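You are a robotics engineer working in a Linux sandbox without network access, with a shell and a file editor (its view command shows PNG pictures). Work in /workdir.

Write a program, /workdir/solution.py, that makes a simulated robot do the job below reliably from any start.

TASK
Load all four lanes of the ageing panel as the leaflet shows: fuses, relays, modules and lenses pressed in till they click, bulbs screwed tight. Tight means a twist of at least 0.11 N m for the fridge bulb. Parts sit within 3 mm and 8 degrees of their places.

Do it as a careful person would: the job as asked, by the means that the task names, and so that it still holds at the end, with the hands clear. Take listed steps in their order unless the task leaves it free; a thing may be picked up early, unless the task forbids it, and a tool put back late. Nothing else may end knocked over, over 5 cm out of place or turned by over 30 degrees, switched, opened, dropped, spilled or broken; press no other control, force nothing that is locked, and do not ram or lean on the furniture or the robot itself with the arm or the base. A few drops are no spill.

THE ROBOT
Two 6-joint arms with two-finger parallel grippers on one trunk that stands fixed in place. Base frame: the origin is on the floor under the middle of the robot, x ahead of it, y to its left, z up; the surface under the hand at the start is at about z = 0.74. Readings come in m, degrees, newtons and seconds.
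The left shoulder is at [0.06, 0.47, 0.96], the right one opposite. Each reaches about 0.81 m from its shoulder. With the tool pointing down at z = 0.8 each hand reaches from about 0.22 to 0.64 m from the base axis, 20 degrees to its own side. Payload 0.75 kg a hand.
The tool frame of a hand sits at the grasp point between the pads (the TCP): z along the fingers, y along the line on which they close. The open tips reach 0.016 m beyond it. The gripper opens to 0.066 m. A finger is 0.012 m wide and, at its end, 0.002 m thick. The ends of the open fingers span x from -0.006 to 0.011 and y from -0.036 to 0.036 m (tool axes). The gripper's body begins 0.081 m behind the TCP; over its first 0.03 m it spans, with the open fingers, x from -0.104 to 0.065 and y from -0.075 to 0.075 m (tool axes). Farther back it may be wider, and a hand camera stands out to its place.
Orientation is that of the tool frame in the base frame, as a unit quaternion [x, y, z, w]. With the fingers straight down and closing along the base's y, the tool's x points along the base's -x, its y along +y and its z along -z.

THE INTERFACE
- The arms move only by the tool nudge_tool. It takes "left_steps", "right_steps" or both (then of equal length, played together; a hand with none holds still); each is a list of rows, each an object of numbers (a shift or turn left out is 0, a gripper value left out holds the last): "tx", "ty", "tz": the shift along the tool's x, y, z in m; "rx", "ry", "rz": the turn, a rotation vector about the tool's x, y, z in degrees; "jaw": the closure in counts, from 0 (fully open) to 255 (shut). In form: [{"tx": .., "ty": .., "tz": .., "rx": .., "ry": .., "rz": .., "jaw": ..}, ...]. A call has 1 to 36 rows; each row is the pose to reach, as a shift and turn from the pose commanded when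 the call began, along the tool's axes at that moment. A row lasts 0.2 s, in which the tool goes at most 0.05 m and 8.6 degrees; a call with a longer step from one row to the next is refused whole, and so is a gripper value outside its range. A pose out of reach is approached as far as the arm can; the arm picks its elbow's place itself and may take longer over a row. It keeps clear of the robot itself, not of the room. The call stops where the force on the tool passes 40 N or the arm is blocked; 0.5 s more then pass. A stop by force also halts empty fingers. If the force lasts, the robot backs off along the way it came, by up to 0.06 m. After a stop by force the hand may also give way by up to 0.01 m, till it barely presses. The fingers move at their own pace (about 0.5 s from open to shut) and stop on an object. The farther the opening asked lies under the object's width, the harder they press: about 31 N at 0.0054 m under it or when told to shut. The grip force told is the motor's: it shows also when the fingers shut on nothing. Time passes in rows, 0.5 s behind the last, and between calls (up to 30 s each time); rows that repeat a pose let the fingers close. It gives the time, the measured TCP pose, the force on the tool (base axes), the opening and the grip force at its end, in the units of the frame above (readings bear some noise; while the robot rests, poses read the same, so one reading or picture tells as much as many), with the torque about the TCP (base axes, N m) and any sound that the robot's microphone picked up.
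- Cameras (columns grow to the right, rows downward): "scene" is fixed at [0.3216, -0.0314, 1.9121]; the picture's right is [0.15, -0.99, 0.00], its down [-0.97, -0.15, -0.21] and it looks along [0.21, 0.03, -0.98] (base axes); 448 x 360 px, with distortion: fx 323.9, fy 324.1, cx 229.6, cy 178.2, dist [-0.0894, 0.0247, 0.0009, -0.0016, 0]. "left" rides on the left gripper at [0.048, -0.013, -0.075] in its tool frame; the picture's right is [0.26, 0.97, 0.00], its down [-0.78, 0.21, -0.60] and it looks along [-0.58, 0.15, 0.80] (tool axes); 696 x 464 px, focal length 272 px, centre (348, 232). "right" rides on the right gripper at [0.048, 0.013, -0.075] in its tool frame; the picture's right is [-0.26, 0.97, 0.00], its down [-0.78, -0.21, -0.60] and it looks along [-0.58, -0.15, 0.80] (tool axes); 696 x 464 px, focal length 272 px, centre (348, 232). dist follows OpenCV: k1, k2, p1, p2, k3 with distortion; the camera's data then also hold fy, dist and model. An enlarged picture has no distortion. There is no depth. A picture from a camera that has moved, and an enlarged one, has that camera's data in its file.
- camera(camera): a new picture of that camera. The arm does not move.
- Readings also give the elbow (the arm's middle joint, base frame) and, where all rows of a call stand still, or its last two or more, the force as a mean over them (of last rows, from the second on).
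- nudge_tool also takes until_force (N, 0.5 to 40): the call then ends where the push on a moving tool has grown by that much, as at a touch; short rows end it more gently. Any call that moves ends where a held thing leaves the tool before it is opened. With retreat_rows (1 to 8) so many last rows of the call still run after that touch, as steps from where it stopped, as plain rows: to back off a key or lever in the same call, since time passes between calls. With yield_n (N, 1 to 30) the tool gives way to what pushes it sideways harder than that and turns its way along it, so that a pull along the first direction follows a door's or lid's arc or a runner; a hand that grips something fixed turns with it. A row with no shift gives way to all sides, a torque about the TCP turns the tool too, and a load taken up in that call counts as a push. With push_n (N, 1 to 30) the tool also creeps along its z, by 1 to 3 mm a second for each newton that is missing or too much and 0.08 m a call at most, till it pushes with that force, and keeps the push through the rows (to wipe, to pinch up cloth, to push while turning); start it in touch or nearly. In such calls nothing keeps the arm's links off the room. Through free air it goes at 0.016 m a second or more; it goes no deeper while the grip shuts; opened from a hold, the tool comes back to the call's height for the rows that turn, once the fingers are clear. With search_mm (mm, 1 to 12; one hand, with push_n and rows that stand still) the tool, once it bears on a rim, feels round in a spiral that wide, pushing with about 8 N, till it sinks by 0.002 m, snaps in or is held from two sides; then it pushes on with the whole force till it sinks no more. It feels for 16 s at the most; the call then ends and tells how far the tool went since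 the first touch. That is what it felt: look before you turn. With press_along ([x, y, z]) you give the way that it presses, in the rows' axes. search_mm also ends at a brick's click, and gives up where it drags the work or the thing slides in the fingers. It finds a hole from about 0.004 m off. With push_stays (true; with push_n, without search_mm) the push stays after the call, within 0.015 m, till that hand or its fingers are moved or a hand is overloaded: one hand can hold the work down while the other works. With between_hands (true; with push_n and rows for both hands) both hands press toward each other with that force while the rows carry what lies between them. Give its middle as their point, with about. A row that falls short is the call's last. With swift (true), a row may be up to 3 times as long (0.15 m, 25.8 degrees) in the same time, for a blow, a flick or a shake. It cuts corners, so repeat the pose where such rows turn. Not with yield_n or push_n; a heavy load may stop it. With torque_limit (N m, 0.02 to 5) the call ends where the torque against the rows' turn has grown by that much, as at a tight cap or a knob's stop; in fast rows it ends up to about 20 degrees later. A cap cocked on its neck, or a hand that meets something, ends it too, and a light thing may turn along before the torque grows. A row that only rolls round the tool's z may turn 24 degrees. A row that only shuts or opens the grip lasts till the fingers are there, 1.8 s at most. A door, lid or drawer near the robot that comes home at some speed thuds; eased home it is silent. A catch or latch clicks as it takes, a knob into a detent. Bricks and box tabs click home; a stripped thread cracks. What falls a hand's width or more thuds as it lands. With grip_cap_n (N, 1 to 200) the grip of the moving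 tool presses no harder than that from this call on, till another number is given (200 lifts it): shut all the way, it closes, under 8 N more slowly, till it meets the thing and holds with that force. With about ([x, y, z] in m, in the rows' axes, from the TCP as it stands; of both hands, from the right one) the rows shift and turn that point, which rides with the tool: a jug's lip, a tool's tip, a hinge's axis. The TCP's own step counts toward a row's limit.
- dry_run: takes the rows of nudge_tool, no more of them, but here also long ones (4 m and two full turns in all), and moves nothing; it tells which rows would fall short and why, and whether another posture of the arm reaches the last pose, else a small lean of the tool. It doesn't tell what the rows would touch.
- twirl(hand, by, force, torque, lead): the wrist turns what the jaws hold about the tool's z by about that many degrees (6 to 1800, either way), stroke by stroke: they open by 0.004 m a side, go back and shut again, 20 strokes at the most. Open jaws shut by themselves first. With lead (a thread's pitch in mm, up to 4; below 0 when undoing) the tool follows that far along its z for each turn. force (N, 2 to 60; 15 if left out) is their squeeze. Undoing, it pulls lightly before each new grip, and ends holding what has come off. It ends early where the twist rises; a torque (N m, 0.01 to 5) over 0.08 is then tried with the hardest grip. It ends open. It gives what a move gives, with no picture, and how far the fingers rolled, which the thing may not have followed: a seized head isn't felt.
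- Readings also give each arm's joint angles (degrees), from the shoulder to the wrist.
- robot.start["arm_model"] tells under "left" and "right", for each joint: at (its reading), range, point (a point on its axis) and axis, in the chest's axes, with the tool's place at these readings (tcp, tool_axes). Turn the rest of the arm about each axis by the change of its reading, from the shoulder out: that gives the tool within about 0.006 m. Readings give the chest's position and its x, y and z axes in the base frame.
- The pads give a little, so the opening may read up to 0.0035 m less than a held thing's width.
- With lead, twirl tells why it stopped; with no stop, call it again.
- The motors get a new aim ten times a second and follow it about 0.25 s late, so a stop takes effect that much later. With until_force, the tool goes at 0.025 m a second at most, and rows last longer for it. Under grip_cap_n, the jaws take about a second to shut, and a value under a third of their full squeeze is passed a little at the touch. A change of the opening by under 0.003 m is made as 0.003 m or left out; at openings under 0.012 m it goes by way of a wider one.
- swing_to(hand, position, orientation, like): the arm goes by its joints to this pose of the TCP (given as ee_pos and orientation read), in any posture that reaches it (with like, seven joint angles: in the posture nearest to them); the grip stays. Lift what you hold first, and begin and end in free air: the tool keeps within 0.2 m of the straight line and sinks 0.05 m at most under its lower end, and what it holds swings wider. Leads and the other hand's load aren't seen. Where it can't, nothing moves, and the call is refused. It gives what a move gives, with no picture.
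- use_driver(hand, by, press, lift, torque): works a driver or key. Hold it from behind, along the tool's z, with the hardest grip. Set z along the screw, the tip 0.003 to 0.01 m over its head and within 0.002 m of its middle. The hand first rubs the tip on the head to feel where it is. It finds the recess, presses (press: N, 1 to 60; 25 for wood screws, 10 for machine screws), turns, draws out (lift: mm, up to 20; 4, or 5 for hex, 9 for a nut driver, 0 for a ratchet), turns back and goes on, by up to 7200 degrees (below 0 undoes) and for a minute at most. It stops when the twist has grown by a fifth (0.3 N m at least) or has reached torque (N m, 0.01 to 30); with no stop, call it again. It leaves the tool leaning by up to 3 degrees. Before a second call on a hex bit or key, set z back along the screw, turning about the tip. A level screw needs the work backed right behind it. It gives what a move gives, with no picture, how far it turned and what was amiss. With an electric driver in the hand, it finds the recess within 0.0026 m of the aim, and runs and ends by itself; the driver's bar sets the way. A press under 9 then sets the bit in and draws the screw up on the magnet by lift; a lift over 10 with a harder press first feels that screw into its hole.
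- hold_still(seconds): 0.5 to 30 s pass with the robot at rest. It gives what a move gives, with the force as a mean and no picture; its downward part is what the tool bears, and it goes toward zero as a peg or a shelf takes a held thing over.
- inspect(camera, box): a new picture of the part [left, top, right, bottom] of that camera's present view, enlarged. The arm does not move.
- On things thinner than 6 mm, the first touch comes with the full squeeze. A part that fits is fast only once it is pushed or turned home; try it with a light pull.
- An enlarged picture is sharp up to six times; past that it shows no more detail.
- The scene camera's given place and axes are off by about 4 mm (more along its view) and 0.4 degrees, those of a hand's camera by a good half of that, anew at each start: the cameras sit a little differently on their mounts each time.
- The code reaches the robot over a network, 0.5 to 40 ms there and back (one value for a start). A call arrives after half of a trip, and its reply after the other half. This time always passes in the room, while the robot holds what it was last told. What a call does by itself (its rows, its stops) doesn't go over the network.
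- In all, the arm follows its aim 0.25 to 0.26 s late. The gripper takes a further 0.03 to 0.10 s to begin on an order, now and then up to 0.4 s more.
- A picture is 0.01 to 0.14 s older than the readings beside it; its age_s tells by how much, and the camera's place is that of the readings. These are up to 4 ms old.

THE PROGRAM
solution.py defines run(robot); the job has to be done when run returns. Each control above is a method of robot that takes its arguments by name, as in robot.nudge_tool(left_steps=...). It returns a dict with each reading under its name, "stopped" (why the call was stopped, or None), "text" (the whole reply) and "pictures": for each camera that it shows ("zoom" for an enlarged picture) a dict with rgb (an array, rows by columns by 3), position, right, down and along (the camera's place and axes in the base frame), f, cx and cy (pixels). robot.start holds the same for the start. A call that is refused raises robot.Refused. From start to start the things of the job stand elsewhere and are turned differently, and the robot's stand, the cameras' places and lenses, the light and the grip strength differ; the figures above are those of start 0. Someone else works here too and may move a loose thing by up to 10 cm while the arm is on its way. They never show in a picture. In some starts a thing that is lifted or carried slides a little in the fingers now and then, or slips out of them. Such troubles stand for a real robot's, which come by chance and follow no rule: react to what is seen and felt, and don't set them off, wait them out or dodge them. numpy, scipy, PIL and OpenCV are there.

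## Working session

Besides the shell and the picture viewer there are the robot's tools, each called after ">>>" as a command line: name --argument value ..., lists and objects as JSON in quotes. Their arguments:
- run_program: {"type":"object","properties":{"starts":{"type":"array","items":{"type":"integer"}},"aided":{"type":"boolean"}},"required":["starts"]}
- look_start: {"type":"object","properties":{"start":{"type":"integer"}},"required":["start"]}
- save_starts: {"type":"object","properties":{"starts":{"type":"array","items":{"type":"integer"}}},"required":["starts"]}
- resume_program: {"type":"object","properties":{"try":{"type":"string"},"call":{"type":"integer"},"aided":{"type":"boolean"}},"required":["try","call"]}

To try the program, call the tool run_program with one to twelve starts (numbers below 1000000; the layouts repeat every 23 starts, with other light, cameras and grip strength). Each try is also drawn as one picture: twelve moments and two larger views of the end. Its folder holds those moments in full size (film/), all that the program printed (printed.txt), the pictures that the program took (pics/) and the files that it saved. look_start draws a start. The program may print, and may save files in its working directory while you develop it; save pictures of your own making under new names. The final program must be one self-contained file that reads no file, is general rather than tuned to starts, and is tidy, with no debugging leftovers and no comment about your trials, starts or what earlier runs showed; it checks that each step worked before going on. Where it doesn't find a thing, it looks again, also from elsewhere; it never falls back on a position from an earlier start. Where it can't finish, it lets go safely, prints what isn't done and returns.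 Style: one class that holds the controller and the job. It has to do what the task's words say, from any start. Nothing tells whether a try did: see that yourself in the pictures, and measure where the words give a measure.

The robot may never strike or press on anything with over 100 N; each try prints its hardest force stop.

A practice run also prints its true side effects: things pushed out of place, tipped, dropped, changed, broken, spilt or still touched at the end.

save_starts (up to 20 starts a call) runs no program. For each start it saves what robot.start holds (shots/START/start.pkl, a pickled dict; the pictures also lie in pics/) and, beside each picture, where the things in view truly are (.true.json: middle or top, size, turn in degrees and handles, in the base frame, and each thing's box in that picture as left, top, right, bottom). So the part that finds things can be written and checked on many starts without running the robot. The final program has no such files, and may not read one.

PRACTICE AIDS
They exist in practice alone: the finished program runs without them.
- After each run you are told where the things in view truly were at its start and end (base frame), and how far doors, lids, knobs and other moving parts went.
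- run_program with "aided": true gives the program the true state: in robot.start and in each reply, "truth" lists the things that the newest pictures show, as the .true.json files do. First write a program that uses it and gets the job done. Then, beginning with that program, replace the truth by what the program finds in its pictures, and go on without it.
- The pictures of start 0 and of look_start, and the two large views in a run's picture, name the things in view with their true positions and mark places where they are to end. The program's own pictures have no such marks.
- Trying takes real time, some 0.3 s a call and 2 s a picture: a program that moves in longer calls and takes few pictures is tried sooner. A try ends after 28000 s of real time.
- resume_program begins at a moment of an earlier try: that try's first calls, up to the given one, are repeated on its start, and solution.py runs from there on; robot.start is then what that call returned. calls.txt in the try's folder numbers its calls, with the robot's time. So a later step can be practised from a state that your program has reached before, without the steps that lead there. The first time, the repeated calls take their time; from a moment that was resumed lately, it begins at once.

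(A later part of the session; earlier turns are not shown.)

```bash
cd /workdir && ls && wc -l src/*.py && cat mk.sh && ls dev
```

```text
__pycache__
dev
mk.sh
pics
runs
shots
solution.py
src
start0
v
  147 src/a_geo.py
  254 src/b_vis.py
  314 src/c_parts.py
  351 src/d_core.py
  557 src/e_job.py
   75 src/x_dev.py
 1698 total
#!/bin/sh
cd /workdir; cat src/a_geo.py src/b_vis.py $(ls src/c_*.py 2>/dev/null) src/d_core.py $(ls src/e_*.py 2>/dev/null) src/x_dev.py > dev/lib.py; cat dev/lib.py "$@" > solution.py; python3 -m py_compile solution.py
ba.py
ba2.py
ba3.py
ba4.py
bear.py
brief.py
cal1.py
col1.py
det1.py
det2.py
det3.py
det4.py
e1.py
e10.py
e11.py
e12.py
e13.py
e14.py
e15.py
e16.py
e17.py
e18.py
e19.py
e2.py
e20.py
e21.py
e22.py
e3.py
e4.py
e5.py
e6.py
e7.py
e8.py
e9.py
ed.py
embed.py
exp_base.py
fp.pkl
full.py
fuse_cases.pkl
held_cases.pkl
k1.py
k2.py
kin.py
lib.py
miss.py
mont.py
odd.py
old.py
ov.py
parts1.py
parts2.py
pl1.py
pm.py
pp.pkl
rv.py
sh1.py
sh2.py
src_037
src_039
srv1.py
srv2.py
srv3.py
srv4.py
srv5.py
st.py
sum.sh
t1.py
t10.py
t11.py
t12.py
t13.py
t14.py
t15.py
t16.py
t17.py
t18.py
t19.py
t2.py
t20.py
t21.py
t22.py
t23.py
t3.py
t30.py
t31.py
t32.pkl
t32.py
t33.py
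t34.py
t4.py
t40.py
t41.py
t5.py
t6.py
t7.py
t8.py
t9.py
views.pkl
views2.pkl
views3.pkl
vis.py
x1.py
x2.py
```

```bash
cd /workdir && cat src/a_geo.py src/b_vis.py
```

```text
"""Loads the four lanes of the ageing panel: fuses, relays, modules, lenses and bulbs."""
from types import SimpleNamespace as Record

import cv2
import numpy as np
from scipy.spatial import ConvexHull
from scipy.spatial.transform import Rotation

MM = 1e-3
DEG = np.pi / 180
UP = np.array([0.0, 0.0, 1.0])
TABLE_Z = 0.74


# ---------------------------------------------------------------- poses

def rx(a):
    c, s = np.cos(a), np.sin(a)
    return np.array([[1, 0, 0], [0, c, -s], [0, s, c]])


def ry(a):
    c, s = np.cos(a), np.sin(a)
    return np.array([[c, 0, s], [0, 1, 0], [-s, 0, c]])


def rz(a):
    c, s = np.cos(a), np.sin(a)
    return np.array([[c, -s, 0], [s, c, 0], [0, 0, 1]])


def rotm(v):
    return Rotation.from_rotvec(v).as_matrix()


def rotvec(R):
    return Rotation.from_matrix(R).as_rotvec()


def pose(R=np.eye(3), p=(0, 0, 0)):
    T = np.eye(4)
    T[:3, :3], T[:3, 3] = R, p
    return T


def inv(T):
    return pose(T[:3, :3].T, -T[:3, :3].T @ T[:3, 3])


def apply(T, points):
    return np.asarray(points) @ T[:3, :3].T + T[:3, 3]


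def shifted(T, shift):
    return pose(T[:3, :3], T[:3, 3] + shift)


def exp6(d):
    return pose(rotm(d[3:]), d[:3])


def log6(T):
    return np.r_[T[:3, 3], rotvec(T[:3, :3])]


def adjoint(T):
    R = T[:3, :3]
    return np.block([[R, np.cross(T[:3, 3], R.T).T], [np.zeros((3, 3)), R]])


def between(A, B, step, turn):
    """Poses from A (left out) to B, at most so far and so much turned from one to the next."""
    shift, spin = B[:3, 3] - A[:3, 3], rotvec(B[:3, :3] @ A[:3, :3].T)
    n = int(max(np.linalg.norm(shift) / step, np.linalg.norm(spin) / turn)) + 1
    return [pose(rotm(spin * t) @ A[:3, :3], A[:3, 3] + shift * t) for t in np.arange(1, n + 1) / n]


def nearest(poses, T):
    """The one of these poses that is turned most like another."""
    return min(poses, key=lambda other: np.abs(other - T)[:3, :3].sum())


def mm_deg(shift, turn):
    return np.r_[np.broadcast_to(shift, 3) * MM, np.broadcast_to(turn, 3) * DEG]


def tool(p, yaw=0.0, lean=0.0):
    """A hand's pose: fingers down, leaning ahead by so many degrees, then turned about the vertical."""
    return pose(rz(yaw * DEG) @ ry(-lean * DEG) @ np.diag([-1.0, 1, -1]), p)


# ---------------------------------------------------------------- arms

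SIDE = {"left": -1.0, "right": 1.0}
SHOULDER = {hand: np.array([0.06, -0.47 * side, 0.96]) for hand, side in SIDE.items()}
UPPER_ARM, CRANK, FOREARM, HAND = np.hypot(0.3, 0.05955), np.arctan2(0.05955, 0.3), 0.3, 0.1997
JOINT_LOW = np.array([-175, -104, 2, -175, -105, -175]) * DEG
JOINT_HIGH = np.array([175, 70, 178, 175, 126, 175]) * DEG
FRICTION = np.array([0.12, 0.85, 0.42, 0.22, 0.22, 0.2]) * DEG
STIFFNESS = np.array([70.0, 265, 270, 25, 100, 10])
MOUNT = {"left": exp6([0.048, -0.013, -0.0753, -0.544, -0.417, 1.264]),
         "right": exp6([0.048, 0.013, -0.0753, -0.449, -0.5815, 1.7595])}
JAW_SPAN = 0.0661


def chain(hand, q):
    """The tool's pose at these joint angles, with each joint's axis and a point on it."""
    side, shoulder = SIDE[hand], SHOULDER[hand]
    waist = rz(side * q[0])
    elbow = shoulder + UPPER_ARM * (waist @ ry(q[1] + CRANK))[:, 2]
    forearm = waist @ ry(q[1] + q[2]) @ rz(side * q[3])
    wrist = elbow + FOREARM * forearm[:, 2]
    R = forearm @ ry(q[4]) @ rz(side * q[5])
    axes = [side * UP, waist[:, 1], waist[:, 1], side * forearm[:, 2], forearm[:, 1], side * R[:, 2]]
    return pose(R, wrist + HAND * R[:, 2]), np.array(axes), np.array([shoulder, shoulder, elbow, wrist, wrist, wrist])


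def fk(hand, q):
    return chain(hand, q)[0]


def jacobian(hand, q, point):
    """How a point that rides with the tool shifts, and how the tool turns, with each joint."""
    _, axes, origins = chain(hand, q)
    return np.vstack([np.cross(axes, point - origins).T, axes.T])


def ik(hand, T):
    """Joint angles for a pose of the tool, elbow up; None beyond the arm's length."""
    side = SIDE[hand]
    d = T[:3, 3] - HAND * T[:3, 2] - SHOULDER[hand]
    cos = (d @ d - UPPER_ARM ** 2 - FOREARM ** 2) / (2 * UPPER_ARM * FOREARM)
    if abs(cos) > 1:
        return None
    bend, bearing = np.arccos(cos), np.arctan2(d[1], d[0])
    lift = np.arctan2(np.hypot(d[0], d[1]), d[2]) - np.arctan2(FOREARM * np.sin(bend), UPPER_ARM + FOREARM * cos)
    M = (rz(bearing) @ ry(lift + bend)).T @ T[:3, :3]
    return np.array([side * bearing, lift - CRANK, bend + CRANK, side * np.arctan2(M[1, 2], M[0, 2]),
                     np.arccos(np.clip(M[2, 2], -1, 1)), side * np.arctan2(M[2, 1], -M[2, 0])])


def sag(hand, q):
    """How far the joints hang below their aims under the arm's weight."""
    T = fk(hand, q)
    reach = np.linalg.norm((T[:3, 3] - HAND / 2 * T[:3, 2] - SHOULDER[hand])[:2])
    return np.array([0, 1.1 + 3.1 * (reach - 0.5), 0.5, 0, 0, 0]) * DEG


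# ---------------------------------------------------------------- shapes, in mm

def solid(corners, top, side=None, glossy=False):
    """A convex body from its corners, with the colours that it shows facing up and facing sideways.
    A glossy body mirrors what is near it, so any step of tone counts as its edge."""
    V = np.array(corners, float) * MM
    hull = ConvexHull(V)
    planes, face = np.unique(hull.equations.round(6) + 0.0, axis=0, return_inverse=True)
    edges = [(*np.delete(triangle, k), face[i], face[j]) for i, triangle in enumerate(hull.simplices)
             for k, j in enumerate(hull.neighbors[i]) if i < j and face[i] != face[j]]
    middle = (V.min(0) + V.max(0)) / 2
    return Record(V=V, planes=planes, edges=np.array(edges), middle=middle, glossy=glossy,
                  radius=np.linalg.norm(V - middle, axis=1).max(), top=np.array(top, float),
                  side=0.68 * np.array(top) if side is None else np.array(side, float))


def model(solids, creases=True):
    """Solids gathered into one thing, with the ends of all edges and the planes that meet there."""
    ends = [np.vstack([s.V[s.edges[:, k]] for s in solids]) for k in (0, 1)]
    faces = [np.vstack([s.planes[s.edges[:, k]] for s in solids]) for k in (2, 3)]
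    sharp = creases & ((faces[0][:, :3] * faces[1][:, :3]).sum(1) < 0.8)
    return Record(solids=solids, ends=ends, faces=faces, sharp=sharp, middle=np.array([s.middle for s in solids]),
                  radius=np.array([s.radius for s in solids]),
                  glossy=np.concatenate([[s.glossy] * len(s.edges) for s in solids]))


def box(x, y, z):
    """The corners of a box; a single number for x or y is a half width."""
    x, y = (np.array([-v, v]) if np.isscalar(v) else v for v in (x, y))
    return np.array([(a, b, c) for a in x for b in y for c in np.atleast_1d(z)], float)


def lathe(rings, sides=24):
    a = np.arange(sides) * 2 * np.pi / sides
    return np.vstack([np.c_[r * np.cos(a), r * np.sin(a), np.full(sides, z)] for r, z in rings])


def wall(outer, thick, height, crown, chamfer, run):
    """A wall across x with a chamfer on its inner side."""
    profile = [(outer, 0), (outer, height), (outer - crown, height), (outer - thick, height - chamfer),
               (outer - thick, 0)]
    return np.array([(x, y, z) for x, z in profile for y in run])


def frame(half_x, half_y, thick, *profile):
    """The four walls of a socket."""
    across = wall(half_x, thick, *profile, (-half_y, half_y))
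    along = wall(half_y, thick, *profile, (thick - half_x, half_x - thick))[:, [1, 0, 2]]
    return [across, across * [-1, 1, 1], along, along * [1, -1, 1]]


LANES = (105, 35, -35, -105)
LAMP_X, RELAY_X, FUSE_X, MODULE_X = 77.04, 28.82, -13.12, -65.09


def panel_model():
    """The bare panel, about the middle of the board's top."""
    solids = [solid(box(103.14, 149.85, (-2.64, 0)), (160, 72, 62)),
              solid(np.vstack([box(106.9, 154.75, (-26, -6.4)), box(103.15, 151, -2.64)]),
                    (200, 200, 205), (125, 130, 135))]
    for y in LANES:
        lamp, relay, fuse, module = (np.array([x, y, 0]) for x in (LAMP_X, RELAY_X, FUSE_X, MODULE_X))
        solids += [solid(box(13.86, 21.97, (0, 1.98)) + lamp, (240, 236, 226)),
                   solid(lathe([(13.54, 1), (13.54, 21.08)]) + lamp, (252, 250, 246), (178, 170, 162)),
                   solid(lathe([(7.12, 20), (7.12, 21.1)]) + lamp, (85, 62, 22), (85, 62, 22)),
                   solid(box((-68.96, 80.75), (y - 31.08, y - 27.92), (-1, 0.05)), (200, 115, 60), (200, 115, 60))]
        solids += [solid(w + relay, (185, 190, 200)) for w in frame(14.54, 17.56, 3.1, 8.9, 1.8, 2.43)]
        solids += [solid(w + module, (250, 245, 228), (195, 180, 155))
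                   for w in frame(24.71, 15.72, 2.29, 5.2, 1.63, 1.63)]
        jaw = wall(10.39, 2.92, 13.76, 1.63, 2.8, (14.46, 23.55))
        for end in (1, -1):
            solids += [solid(w * [1, end, 1] + fuse, (205, 160, 60), (125, 55, 18))
                       for w in (jaw, jaw * [-1, 1, 1], box(7.47, (14.46, 23.55), (0, 3.78)))]
            solids.append(solid(box(5.73, (26.42, 29.11), (0, 8.46)) * [1, end, 1] + fuse, (68, 68, 72), (35, 30, 30)))
    return model(solids)


FINGER = [np.array(corners) for corners in (
    [(-0.7, -0.1, 15.2), (-0.7, 0.8, 15.2), (9, 0.4, 16.3), (9, 1.3, 16.3), (-20.8, 5.5, -40.2), (-20.8, 22.5, -40.2),
     (20.4, 8.2, -40.2), (20.4, 25.3, -40.2), (-26.5, 7.1, -55.7), (-26.5, 24.1, -55.7), (23.6, 10.4, -55.7),
     (23.6, 27.4, -55.7)],
    [(-14, 7.9, -55.7), (-14, 24.9, -55.7), (-14, 9.8, -71.1), (-14, 26.9, -71.1), (20.2, 8.1, -39.1),
     (20.2, 25.1, -39.1), (29.6, 10, -49.3), (29.6, 27, -49.3), (29.6, 11.4, -60.8), (29.6, 28.4, -60.8),
     (14.2, 11.7, -71.1), (14.2, 28.7, -71.1)])]
TIP = np.array([4.2, 0, 15.7]) * MM
TIP_CORNERS = np.array([(-0.7, 0, 15.2), (9, 0, 16.3)]) * MM


def finger_model(opening):
    """Both fingers in the tool's frame."""
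    return model([solid((corners + [0, opening / 2 / MM, 0]) * [1, side, 1], (38, 40, 40), (38, 40, 40))
                  for side in (1, -1) for corners in FINGER])


# ---------------------------------------------------------------- laying shapes on pictures

TABLE_COLOUR = np.array([143.0, 174, 154])
TONE_AXES = np.array([[0.2, 0.2, 0.2], [0.7, -0.7, 0], [0.4, 0.4, -0.8]])


def tone(rgb):
    """Lightness and two hues on a log scale, so that light and colour cast only shift them."""
    return (np.log(rgb + 12.0) @ TONE_AXES.T).astype(np.float32)


def project(view, points):
    return points[..., :2] / np.maximum(points[..., 2:], 1e-3) * view.f + view.centre


def rays_of(view, uv):
    return np.c_[(uv - view.centre) / view.f, np.ones(len(uv))]


def lookup(image, uv):
    flat = uv.reshape(-1, uv.shape[-2], 2).astype(np.float32)
    found = cv2.remap(image, flat, None, cv2.INTER_LINEAR, borderMode=cv2.BORDER_REPLICATE)
    return found.reshape(*uv.shape[:-1], -1)


def cast(view, uv, things):
    """Depth and colour at these pixels of things given as (model, pose in the camera's frame)."""
    rays = rays_of(view, uv)
    unit = rays / np.linalg.norm(rays, axis=1)[:, None]
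    depth, colour = np.full(len(rays), np.inf), np.tile(TABLE_COLOUR, (len(rays), 1))
    for shape, T in things:
        R, eye, middles = T[:3, :3], inv(T)[:3, 3], apply(T, shape.middle)
        outside = (middles ** 2).sum(1) - shape.radius ** 2
        near = middles @ unit.T > np.where(outside > 0, np.sqrt(np.abs(outside)), -np.inf)[:, None]
        for i in np.flatnonzero(near.any(1)):
            body, k = shape.solids[i], np.flatnonzero(near[i])
            normals = body.planes[:, :3] @ R.T
            slope = rays[k] @ normals.T
            slope[np.abs(slope) < 1e-12] = 1e-12
            t = -(body.planes[:, :3] @ eye + body.planes[:, 3]) / slope
            entries = np.where(slope < 0, t, -np.inf)
            face, entry = entries.argmax(1), entries.max(1)
            hit = (entry < np.where(slope > 0, t, np.inf).min(1)) & (entry > 0) & (entry < depth[k])
            depth[k[hit]] = entry[hit]
            upward = np.clip(normals[face[hit]] @ view.T[2, :3], 0, 1)
            colour[k[hit]] = body.side + upward[:, None] * (body.top - body.side)
    return depth, colour


def outline(view, shape, T, others, spacing=3.0, gap=1.3, most=900):
    """Points on a model's visible edges, with the step of tone to be expected across each."""
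    eye = np.r_[inv(T)[:3, 3], 1]
    front = [planes @ eye > 0 for planes in shape.faces]
    shown = (front[0] != front[1]) | (front[0] & shape.sharp)
    A, B = (apply(T, end[shown]) for end in shape.ends)
    rough = np.linalg.norm(A - B, axis=1) / np.maximum((A[:, 2] + B[:, 2]) / 2, 0.05) * view.f
    exact = np.linalg.norm(project(view, A) - project(view, B), axis=1)
    length = np.minimum(np.where(np.minimum(A[:, 2], B[:, 2]) > 0.02, exact, rough), 3000)
    stops = np.cumsum(length)
    at = np.arange(spacing / 2, stops[-1], spacing)
    k = np.searchsorted(stops, at)
    P = B[k] + ((stops[k] - at) / length[k])[:, None] * (A - B)[k]
    uv = project(view, P)
    keep = np.flatnonzero((P[:, 2] > 0.02) & ((uv > 3) & (uv < view.size - 4)).all(1))
    keep = keep[::1 + len(keep) // (4 * most)]
    k, P, uv = k[keep], P[keep], uv[keep]
    normal = (project(view, P + 1e-3 * (B - A)[k]) - uv)[:, ::-1] * [1, -1]
    normal /= np.linalg.norm(normal, axis=1)[:, None] + 1e-12
    depth, colour = cast(view, np.vstack([uv, uv + gap * normal, uv - gap * normal]), [(shape, T), *others])
    _, plus, minus = tone(colour).reshape(3, -1, 3)
    size = np.linalg.norm(plus - minus, axis=1)
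    keep = np.flatnonzero((depth[:len(P)] > P[:, 2] - 0.15 * MM) & (size > 0.13))
    if len(keep) > most:
        keep = keep[np.linspace(0, len(keep) - 1, most).astype(int)]
    return Record(P=P[keep], uv=uv[keep], normal=normal[keep], size=size[keep],
                  glossy=shape.glossy[shown][k][keep], step=(plus - minus)[keep] / size[keep, None])


def agreement(seen, edge):
    """How well steps of tone in the picture agree with the expected ones, from 0 to 1."""
    size = np.linalg.norm(seen, axis=-1)
    along = np.maximum((seen * edge.step).sum(-1), 0)
    cos = along / (size + 1e-6)
    return np.where(edge.glossy, size / (size + 0.1), cos * cos * along / (along + 0.05 + 0.15 * edge.size))


def edge_marks(view, edge, reach):
    """For each point of an outline the likeliest offsets of its edge in the picture, and their weights."""
    offsets = np.arange(-reach - 2, reach + 3.0)
    line, tangent = edge.uv + offsets[:, None, None] * edge.normal, edge.normal[:, ::-1] * [1, -1]
    rgb = sum(lookup(view.rgb, line + k * tangent) for k in (-1.2, 0, 1.2)) / 3
    tones, slope = tone(rgb), np.linalg.norm(rgb[2:] - rgb[:-2], axis=-1)
    before, here, after = slope[:-2], slope[1:-1], slope[2:]
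    weight = agreement(tones[4:] - tones[:-4], edge) * ((here > before) & (here >= after))
    weight *= np.clip(here / (0.03 * rgb[2:-2].mean(-1) + 2) - 1, 0, 1)
    at = offsets[2:-2, None] + 0.5 * (before - after) / np.minimum(before - 2 * here + after, -1e-6)
    best = np.argsort(-weight, axis=0)[:4]
    return np.take_along_axis(at, best, 0).T, np.take_along_axis(weight, best, 0).T


def edge_jacobian(view, edge):
    """How far each point of an outline moves across its edge as the thing shifts and turns."""
    across = np.c_[edge.normal, -(edge.normal * edge.P[:, :2]).sum(1) / edge.P[:, 2]] * view.f / edge.P[:, 2:]
    return np.c_[across, np.cross(edge.P, across)]


def spread_at(T, shift, turn):
    """Ways in which a pose may be off, by so many mm and degrees along and about the axes of frame T."""
    size = mm_deg(shift, turn)
    return (adjoint(T) * size)[:, size > 0]


def search(view, shape, guess, spread, others, blurs=(5, 3, 1.8)):
    """The mix of the spread's columns under which the outline agrees best with the blurred picture."""
    rng, n = np.random.default_rng(0), spread.shape[1]
    best, mixes = np.zeros(n), rng.normal(size=(1500, n)) * 1.2
    mixes[0] = 0
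    for blur in blurs:
        shift = exp6(spread @ best)
        edge = outline(view, shape, shift @ guess, others, spacing=4, gap=max(1.3, blur / 2), most=260)
        if len(edge.P) < 10:
            break
        image = tone(cv2.GaussianBlur(view.rgb, (0, 0), blur))
        points = apply(inv(shift), edge.P).astype(np.float32)
        J = edge_jacobian(view, edge) @ spread
        scatter = np.linalg.cholesky(np.linalg.inv(J.T @ J / len(J) / (0.5 * blur) ** 2 + 6 * np.eye(n)))
        for _ in range(3):
            moves = (mixes @ spread.T).astype(np.float32)
            uv = project(view, points @ rotm(-moves[:, 3:]).astype(np.float32) + moves[:, None, :3])
            seen = lookup(image, uv + blur * edge.normal) - lookup(image, uv - blur * edge.normal)
            elite = mixes[np.argsort(0.002 * (mixes ** 2).sum(1) - agreement(seen, edge).mean(1))[:24]]
            best = elite[0]
            one, other = elite[rng.integers(24, size=(2, 400))]
            mixes = np.vstack([elite, elite[(24 * rng.random(400) ** 2).astype(int)]
                               + 0.4 * (one - other) * rng.random((400, 1))
                               + rng.normal(size=(400, n)) @ scatter.T / np.sqrt(n / 2)])
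    return best


def fit(view, shape, guess, spread, others=(), wide=True):
    """Lays a model on a picture: its pose in the camera's frame and the share of its edges that were found."""
    n = spread.shape[1]
    mix = search(view, shape, guess, spread, others) if wide else np.zeros(n)
    for reach in (8, 4, 3):
        edge = outline(view, shape, exp6(spread @ mix) @ guess, others)
        if len(edge.P) < 12:
            return Record(T=guess, share=0.0, count=0, info=np.zeros((6, 6)), edge=edge)
        at, weight = edge_marks(view, edge, reach)
        J6 = edge_jacobian(view, edge)
        J, change = J6 @ spread, np.zeros(n)
        for width in np.geomspace(reach / 2, max(0.6, reach / 6), 8):
            w = weight * np.exp(-0.5 * ((at - (J @ change)[:, None]) / width) ** 2)
            w *= min(1.0, 60 / len(J)) / (0.6 * width) ** 2 / (w.sum(1, keepdims=True) + 0.15)
            change = np.linalg.solve(J.T @ (J * w.sum(1)[:, None]) + np.eye(n), J.T @ (w * at).sum(1) - mix)
        mix = mix + change
    edge.hit = (weight * (np.abs(at - (J @ change)[:, None]) < 1.2)).max(1) > 0.25
    return Record(T=exp6(spread @ mix) @ guess, share=edge.hit.mean(), count=int(edge.hit.sum()),
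                  info=J6.T @ (J6 * w.sum(1)[:, None]), edge=edge)
```

```bash
cd /workdir && cat src/c_parts.py
```

```text
# ---------------------------------------------------------------- the parts, about their middles and turned as when seated

def bevelled(x, y, low, high, bevel):
    inner = (low + bevel, high - bevel)
    return np.vstack([box(x, y - bevel, inner), box(x - bevel, y, inner), box(x - bevel, y - bevel, (low, high))])


def fuse_model(glossy=False):
    def barrel(rings):
        return lathe(rings)[:, [0, 2, 1]]
    cap = barrel([(7, 15.18), (7, 24.4), (5.9, 25.5)])
    return model([solid(barrel([(6.79, -15.18), (6.79, 15.18)]), (252, 246, 240), (190, 180, 150)),
                  solid(barrel([(6.85, -3.14), (6.85, 3.14)]), (215, 90, 82), (165, 65, 42)),
                  *(solid(cap * [1, end, 1], (182, 182, 180), (124, 134, 115), glossy) for end in (1, -1))])


def relay_model(top, side):
    return model([solid(bevelled(11, 14, -18, -10.8, 0.8), (215, 205, 185), (165, 155, 132)),
                  solid(bevelled(11.02, 14.02, -12.9, 18, 1.4), top, side)], creases=False)


def module_model():
    return model([solid(bevelled(22, 13.03, -6.5, 6.5, 1), (238, 237, 234), (195, 197, 191)),
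                  solid(box(18.9, 10, (5.5, 6.65)), (62, 126, 80), (62, 126, 80)),
                  *(solid(box(3.3, 3.3, (6.5, 8.3)) + [x, 0, 0], (238, 221, 88), (170, 170, 65))
                    for x in (-11.9, 0, 11.9))])


def lens_model(top, side):
    return model([solid(box(27.18, 18.22, (-11.3, 11.3)), top, side)])


def bulb_model(top, glass, collar, glossy=False):
    dome = [(12.6 * np.cos(a), 18.6 + 12.9 * np.sin(a)) for a in np.array([0, 20, 40, 60, 78]) * DEG]
    return model([solid(lathe([(12.6, 3.6), *dome]), top, glass, glossy),
                  solid(lathe([(11.3, -6.8), (12.6, -5.2), (12.6, 3.6)]), collar, collar, glossy),
                  solid(lathe([(6.6, -13.3), (10.2, -6.8)]), collar, collar, glossy),
                  solid(lathe([(4, -31), (6.6, -27.5), (6.6, -13.3)]), (140, 140, 140), (127, 128, 131), glossy)])


FUSE_RACK = model([solid(box(30, 19, (-13.3, -7)), (250, 212, 50), (200, 165, 30))])
BULB_RACK = model([solid(box(19, 32, (-36, -31)), (165, 165, 175), (120, 124, 128)),
                   solid(lathe([(12.1, -31), (12.1, -17.3)]), (160, 160, 168), (118, 124, 126)),
                   solid(lathe([(8, -18), (8, -17.25)]), (60, 60, 60), (60, 60, 60))])


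def rest(R, height, rack=None):
    """A way in which a part may lie, with the height of its middle over the table."""
    return Record(R=R, height=height * MM, rack=rack)


def box_rests(x, y, z):
    return [rest(np.eye(3), z), rest(ry(np.pi / 2), x), rest(rx(np.pi / 2), y), rest(rx(np.pi), z)]


def grasp(point, yaw, lean, past=0.0):
    """The tool's pose with its fingertips at a point, or so far past it."""
    T = tool((0, 0, 0), yaw, lean)
    return shifted(T, point - T[:3, :3] @ (TIP - past * UP))


def backed_off(T, height):
    """A grasp's pose, raised along the plane between the fingers."""
    up = UP - T[2, 1] * T[:3, 1]
    return shifted(T, height * up / up[2])


def top_of(shape, T):
    return apply(T, np.vstack(shape.ends))[:, 2].max()


def part_kind(name, shape, half, rests, marks, grip, yaws, turns, seat, rim, perch, funnel, past=0.0, near=None):
    """half: half its size. marks: colours that give it away, and the width of that patch. grip: the fingertips'
    height over its middle. yaws: from where it is taken. turns: at how many turns it looks the same. seat: x and z
    of its middle on the panel. rim, perch: how far over that it lies when it misses and before it clicks.
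    funnel: from how far off a push guides it in. near: its look from close by, if that is another."""
    half = np.array(half) * MM
    grasps = np.array([grasp(grip * MM * UP, yaw, lean, past) for yaw in yaws for lean in range(-180, 180, 5)])
    return Record(name=name, shape=shape, near=near or shape, half=half, rests=rests,
                  marks=tone(np.array(marks[:-1], float)), patch=marks[-1] * MM,
                  grasps=grasps, widths=2 * np.abs(grasps[:, :3, 1]) @ half,
                  turns=[pose(rz(2 * np.pi * k / turns)) for k in range(turns)],
                  seat=np.array([seat[0], 0, seat[1]]) * MM, rim=rim * MM, perch=perch * MM, funnel=funnel * MM)


def relay_kind(name, top, side):
    return part_kind(name, relay_model(top, side), (11, 14, 18), box_rests(11, 14, 18), (top, side, 18),
                     3, (0, 90, 180, 270), 1, (RELAY_X, 18), 8.9, 3, 1.1)


def lens_kind(name, top, side):
    return part_kind(name, lens_model(top, side), (27.2, 18.2, 11.3), box_rests(27.2, 18.2, 11.3), (top, side, 32),
                     2, (0, 90, 180, 270), 1, (MODULE_X, 11.3), 5.2, 3, 0)


FUSE = part_kind("fuse", fuse_model(), (6.8, 25.5, 6.8), [rest(np.eye(3), 13.3, FUSE_RACK), rest(np.eye(3), 6.9)],
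                 ((215, 90, 82), (165, 65, 42), 6), 2, (90,), 2, (FUSE_X, 10.7), 5.8, 5.8, 0.6, 0.004,
                 fuse_model(True))
BLUE_RELAY = relay_kind("blue relay", (82, 126, 217), (49, 83, 138))
BLACK_RELAY = relay_kind("black relay", (69, 70, 70), (44, 51, 47))
MODULE = part_kind("module", module_model(), (22, 13, 6.5), box_rests(22, 13, 6.5),
                   ((62, 126, 80), (150, 180, 85), (225, 220, 95), 14), 2.5, (0, 90, 180, 270), 1,
                   (MODULE_X, 6.5), 5.2, 2.5, 1.1)
CLEAR_LENS = lens_kind("clear lens", (200, 203, 202), (160, 172, 164))
ORANGE_LENS = lens_kind("orange lens", (243, 165, 63), (176, 109, 39))
BULB_WAIST, BULB_PAST = 0.011, 0.007
BULB = part_kind("bulb", bulb_model((245, 242, 226), (219, 213, 185), (210, 211, 204)), (12.7, 12.7, 31),
                 [rest(np.eye(3), 36, BULB_RACK), rest(ry(np.pi / 2), 12.7)], ((245, 242, 226), (219, 213, 185), 20),
                 BULB_WAIST / MM, (0,), 24, (LAMP_X, 34.7), 17.4, 8.3, 0, BULB_PAST,
                 bulb_model((130, 126, 100), (130, 126, 100), (170, 170, 170), True))
LENSES = [CLEAR_LENS, ORANGE_LENS]
KINDS = (FUSE, BLUE_RELAY, BLACK_RELAY, MODULE, *LENSES, BULB)
LEAFLET = ([FUSE] * 4, [BLUE_RELAY, BLACK_RELAY, BLACK_RELAY, BLUE_RELAY], [MODULE] * 4, LENSES * 2, [BULB] * 4)


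# ---------------------------------------------------------------- finding parts

TABLE_LOW, TABLE_HIGH = np.array([0.22, -0.72]), np.array([0.82, 0.5])


def on_level(view, uv, z):
    """Where the rays of these pixels meet a level plane."""
    rays = rays_of(view, uv) @ view.T[:3, :3].T
    return view.T[:3, 3] + rays * (z - view.T[2, 3]) / np.minimum(rays[:, 2:], -1e-3)


def over_table(points):
    return ((points[..., :2] > TABLE_LOW) & (points[..., :2] < TABLE_HIGH)).all(-1)


def grid(xs, ys):
    return np.stack(np.meshgrid(xs, ys), -1).reshape(-1, 2)


def balance(view):
    """The picture's tones, shifted so that the table has its usual colour."""
    tones = tone(cv2.GaussianBlur(view.rgb, (0, 0), 0.8))
    uv = grid(*(np.arange(0, n, 6) for n in view.size))
    seen = tones[uv[:, 1], uv[:, 0]][over_table(on_level(view, uv, TABLE_Z))] - tone(TABLE_COLOUR)
    shift = np.zeros(3, np.float32)
    for width in (0.22, 0.12, 0.06):
        near = seen[np.linalg.norm((seen - shift) * [0.35, 1, 1], axis=1) < width]
        if len(near) > 50:
            shift = np.median(near, axis=0)
    return tones - shift


def unlike(a, b):
    """How unlike two tones are, from 0 to 1; shade counts for little."""
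    d = ((a - b) * [0.55, 1, 1]) ** 2
    allowed = 0.055 + 0.2 * np.linalg.norm((b - tone(np.full(3, 170.0))) * [0.55, 1, 1], axis=-1)
    return d.sum(-1) / (d.sum(-1) + allowed ** 2)


def novelty(view, things):
    """For each pixel, how unlike it is to what these things and the table would show there."""
    steps = [np.arange(1, n, 3) for n in view.size]
    colour = cast(view, grid(*steps), in_camera(view, things))[1].reshape(len(steps[1]), -1, 3)
    due = cv2.resize(tone(colour), tuple(view.size), interpolation=cv2.INTER_NEAREST)
    return unlike(view.tones, due)


def patches(view, kind, novel, wanted, apart):
    """Pixels in novel patches that have a kind's colours, the best first and so many patch widths apart."""
    like = np.minimum(1 - np.min([unlike(view.tones, mark) for mark in kind.marks], axis=0), 1.6 * novel)
    width = kind.patch * view.f / (view.T[2, 3] - TABLE_Z) * abs(view.T[2, 2]) ** 0.5
    like, pixels = cv2.GaussianBlur(like.astype(np.float32), (0, 0), width / 3) * wanted, []
    while like.max() > 0.3 and len(pixels) < 10 / apart:
        pixels.append(cv2.minMaxLoc(like)[3])
        cv2.circle(like, pixels[-1], int(apart * max(width, 6)), 0, -1)
    return np.array(pixels, float).reshape(-1, 2)


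def likeness(view, shape, T, others):
    """How much better the picture is explained with a thing at this pose than without it, up to 1."""
    uv = project(view, apply(T, np.vstack(shape.ends)))
    border = 0.15 * np.ptp(uv, axis=0).min()
    low, high = np.maximum(uv.min(0) - border, 0), np.minimum(uv.max(0) + border, view.size - 1)
    if (high - low < 4).any():
        return -1.0
    uv = grid(*np.linspace(low, high, 26).T)
    depth, colour = cast(view, uv, [(shape, T)])
    behind, ground = cast(view, uv, others)
    shown, beside = depth < behind, np.isinf(depth) & np.isinf(behind)
    if shown.sum() < 0.4 * np.isfinite(depth).sum() + 10:
        return -1.0
    seen = lookup(view.tones, uv)
    gain = np.minimum(unlike(seen[shown], tone(ground[shown])), 0.8) - unlike(seen[shown], tone(colour[shown]))
    spill = unlike(seen[beside], np.median(seen[shown], axis=0)) < np.minimum(unlike(seen[beside], tone(TABLE_COLOUR)), 0.5)
    return float(gain.mean() / 0.8 - 0.8 * spill.sum() / (len(spill) + 20))


def in_camera(view, things):
    """Things given in the base frame, and the fingers, as a view's camera has them."""
    return [(shape, inv(view.T) @ T) for shape, T in things] + view.fingers


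def lay_part(view, kind, way, T, spread, things):
    """Fits a part that lies in this way near a pose; the spread is given in the base frame."""
    into_camera, others, rack = inv(view.T), in_camera(view, things), way.rack
    under = [] if rack is None else [(rack, into_camera @ T)]
    found = fit(view, kind.shape, into_camera @ T, adjoint(into_camera) @ spread, others + under)
    found.like = likeness(view, kind.shape, found.T, others)
    found.score = found.share + found.like - 0.15 * (way is not kind.rests[0])
    if rack is not None:
        found.score += min(likeness(view, rack, found.T, [(kind.shape, found.T), *others]) + 0.25, 0.05)
    found.T, found.rack, found.kind = view.T @ found.T, rack, kind
    return found


def lay_closely(view, shape, T, spread, things, wide=True):
    """Fits a part that is close to the camera and in the hand's shade: by its colours, then by any edges."""
    into_camera, others = inv(view.T), in_camera(view, things)
    spread = adjoint(into_camera) @ spread
    rough = fit(view, shape, into_camera @ T, spread, others, wide)
    found = fit(view, Record(**vars(shape) | {"glossy": shape.glossy | True}), rough.T, spread / 2, others, False)
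    found.T, found.like = view.T @ found.T, rough.share
    return found


def surer(found, others):
    """A fit, unless one of the others is clearly better."""
    return max([found, *others], key=lambda other: other.share + 0.03 * (other is found))


def is_round(kind, T):
    """Whether turning about the vertical makes no difference to a part."""
    return kind is BULB and T[2, 2] > 0.9


def examine(view, kind, uv, way, things, floor):
    """Fits to a patch of the picture of a part that lies in this way, on the table or askew on a higher floor."""
    into_camera, others = inv(view.T), in_camera(view, things)
    p = on_level(view, uv[None], floor + way.height + 0.4 * min(way.height, kind.half.max()) * (kind is not FUSE))[0]
    p[2] = floor + way.height
    yaws = [0] if is_round(kind, way.R) else np.arange(0, 180 if way.R[2, 2] ** 2 > 0.5 else 360, 22.5)

    def like(T):
        return likeness(view, kind.shape, into_camera @ T, others)

    def best_turns():
        return sorted((pose(rz(yaw * DEG) @ way.R, p) for yaw in yaws), key=like)[:-3:-1]

    T = best_turns()[0]
    if like(T) < (-0.45 if kind is MODULE else -0.15):
        return []
    for step in (0.6, 0.4):
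        T = max((shifted(T, np.r_[shift, 0] * step * kind.half.min()) for shift in grid(*[(-1, 0, 1)] * 2)), key=like)
    p, askew = T[:3, 3], floor > TABLE_Z
    spread = spread_at(pose(p=p), (4, 4, 5 * askew), (14 * askew, 14 * askew, 12 * (len(yaws) > 1)))
    return [lay_part(view, kind, way, T, spread, things) for T in best_turns()]


# ---------------------------------------------------------------- room for the hand

MAP_LOW, MAP_SIZE = np.array([0.0, -0.85]), (1000, 1500)
ROBOT_PLATE = (model([solid(box((0, 220), 700, (0, 40)), (60, 60, 60))]), pose(p=TABLE_Z * UP))
HAND_BODY = [box((20, 67), 30, (-115, -78)), box(35, 76, (-115, -81)), box((-105, 0), 35, (-150, -105))]


def relief(things):
    """A map of heights in steps of a millimetre, each thing a little widened."""
    heights = np.full(MAP_SIZE[::-1], TABLE_Z, np.float32)
    bodies = [apply(T, body.V) for shape, T in [ROBOT_PLATE, *things] for body in shape.solids]
    for V in sorted(bodies, key=lambda V: V[:, 2].max()):
        corners = cv2.convexHull(np.round((V[:, :2] - MAP_LOW) / MM).astype(np.int32))
        cv2.fillConvexPoly(heights, corners, float(V[:, 2].max()))
    return cv2.dilate(heights, np.ones((3, 3)))


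def height_at(heights, points):
    cell = np.clip((points[..., :2] - MAP_LOW) / MM + 0.5, 0, np.array(MAP_SIZE) - 1).astype(int)
    return heights[cell[..., 1], cell[..., 0]]


def skin(corners, spacing):
    """Points spread over the surface of a convex body."""
    points = []
    for A, B, C in corners[ConvexHull(corners).simplices]:
        n = int(max(np.linalg.norm([A - B, B - C, C - A], axis=1)) / spacing) + 1
        points += [A + (i * (B - A) + j * (C - A)) / n for i in range(n + 1) for j in range(n + 1 - i)]
    points = np.array(points)
    spaced = points[np.unique(np.round(points / spacing), axis=0, return_index=True)[1]]
    return np.vstack([corners, spaced])


FINGER_SKIN = np.vstack([skin(FINGER[0], 5), skin(FINGER[1], 12)]) * MM
BODY_SKIN = np.vstack([skin(corners, 14) for corners in HAND_BODY]) * MM


def hand_points(*openings):
    """Points on the hand, in the tool's frame, with the fingers at these openings."""
    return np.vstack([BODY_SKIN, *((FINGER_SKIN + [0, opening / 2, 0]) * [1, side, 1]
                                   for opening in openings for side in (1, -1))])


def clearance(heights, points, T):
    """How far these points of the hand are over the things below; those far from the tips need more room."""
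    placed = apply(T, points)
    return (placed[:, 2] - height_at(heights, placed) + 0.04 * np.minimum(points[:, 2], 0)).min()


def awkwardness(q):
    """How ill a posture suits fine work: near the arm's full length, a straight wrist or a joint's end."""
    if q is None or (q < JOINT_LOW + 4 * DEG).any() or (q > JOINT_HIGH - 4 * DEG).any():
        return np.inf
    lift, bend, wrist = q[1] / DEG, (q[2] - CRANK) / DEG, q[4] / DEG
    if bend < 20 or wrist < 9:
        return np.inf
    excess = [(55 - bend) / 14, (bend - 130) / 12, (25 - wrist) / 9, (lift - 60) / 10,
              *(np.abs(q[[3, 5]]) / DEG - 100) / 35]
    return float((np.maximum(excess, 0) ** 2).sum())
```

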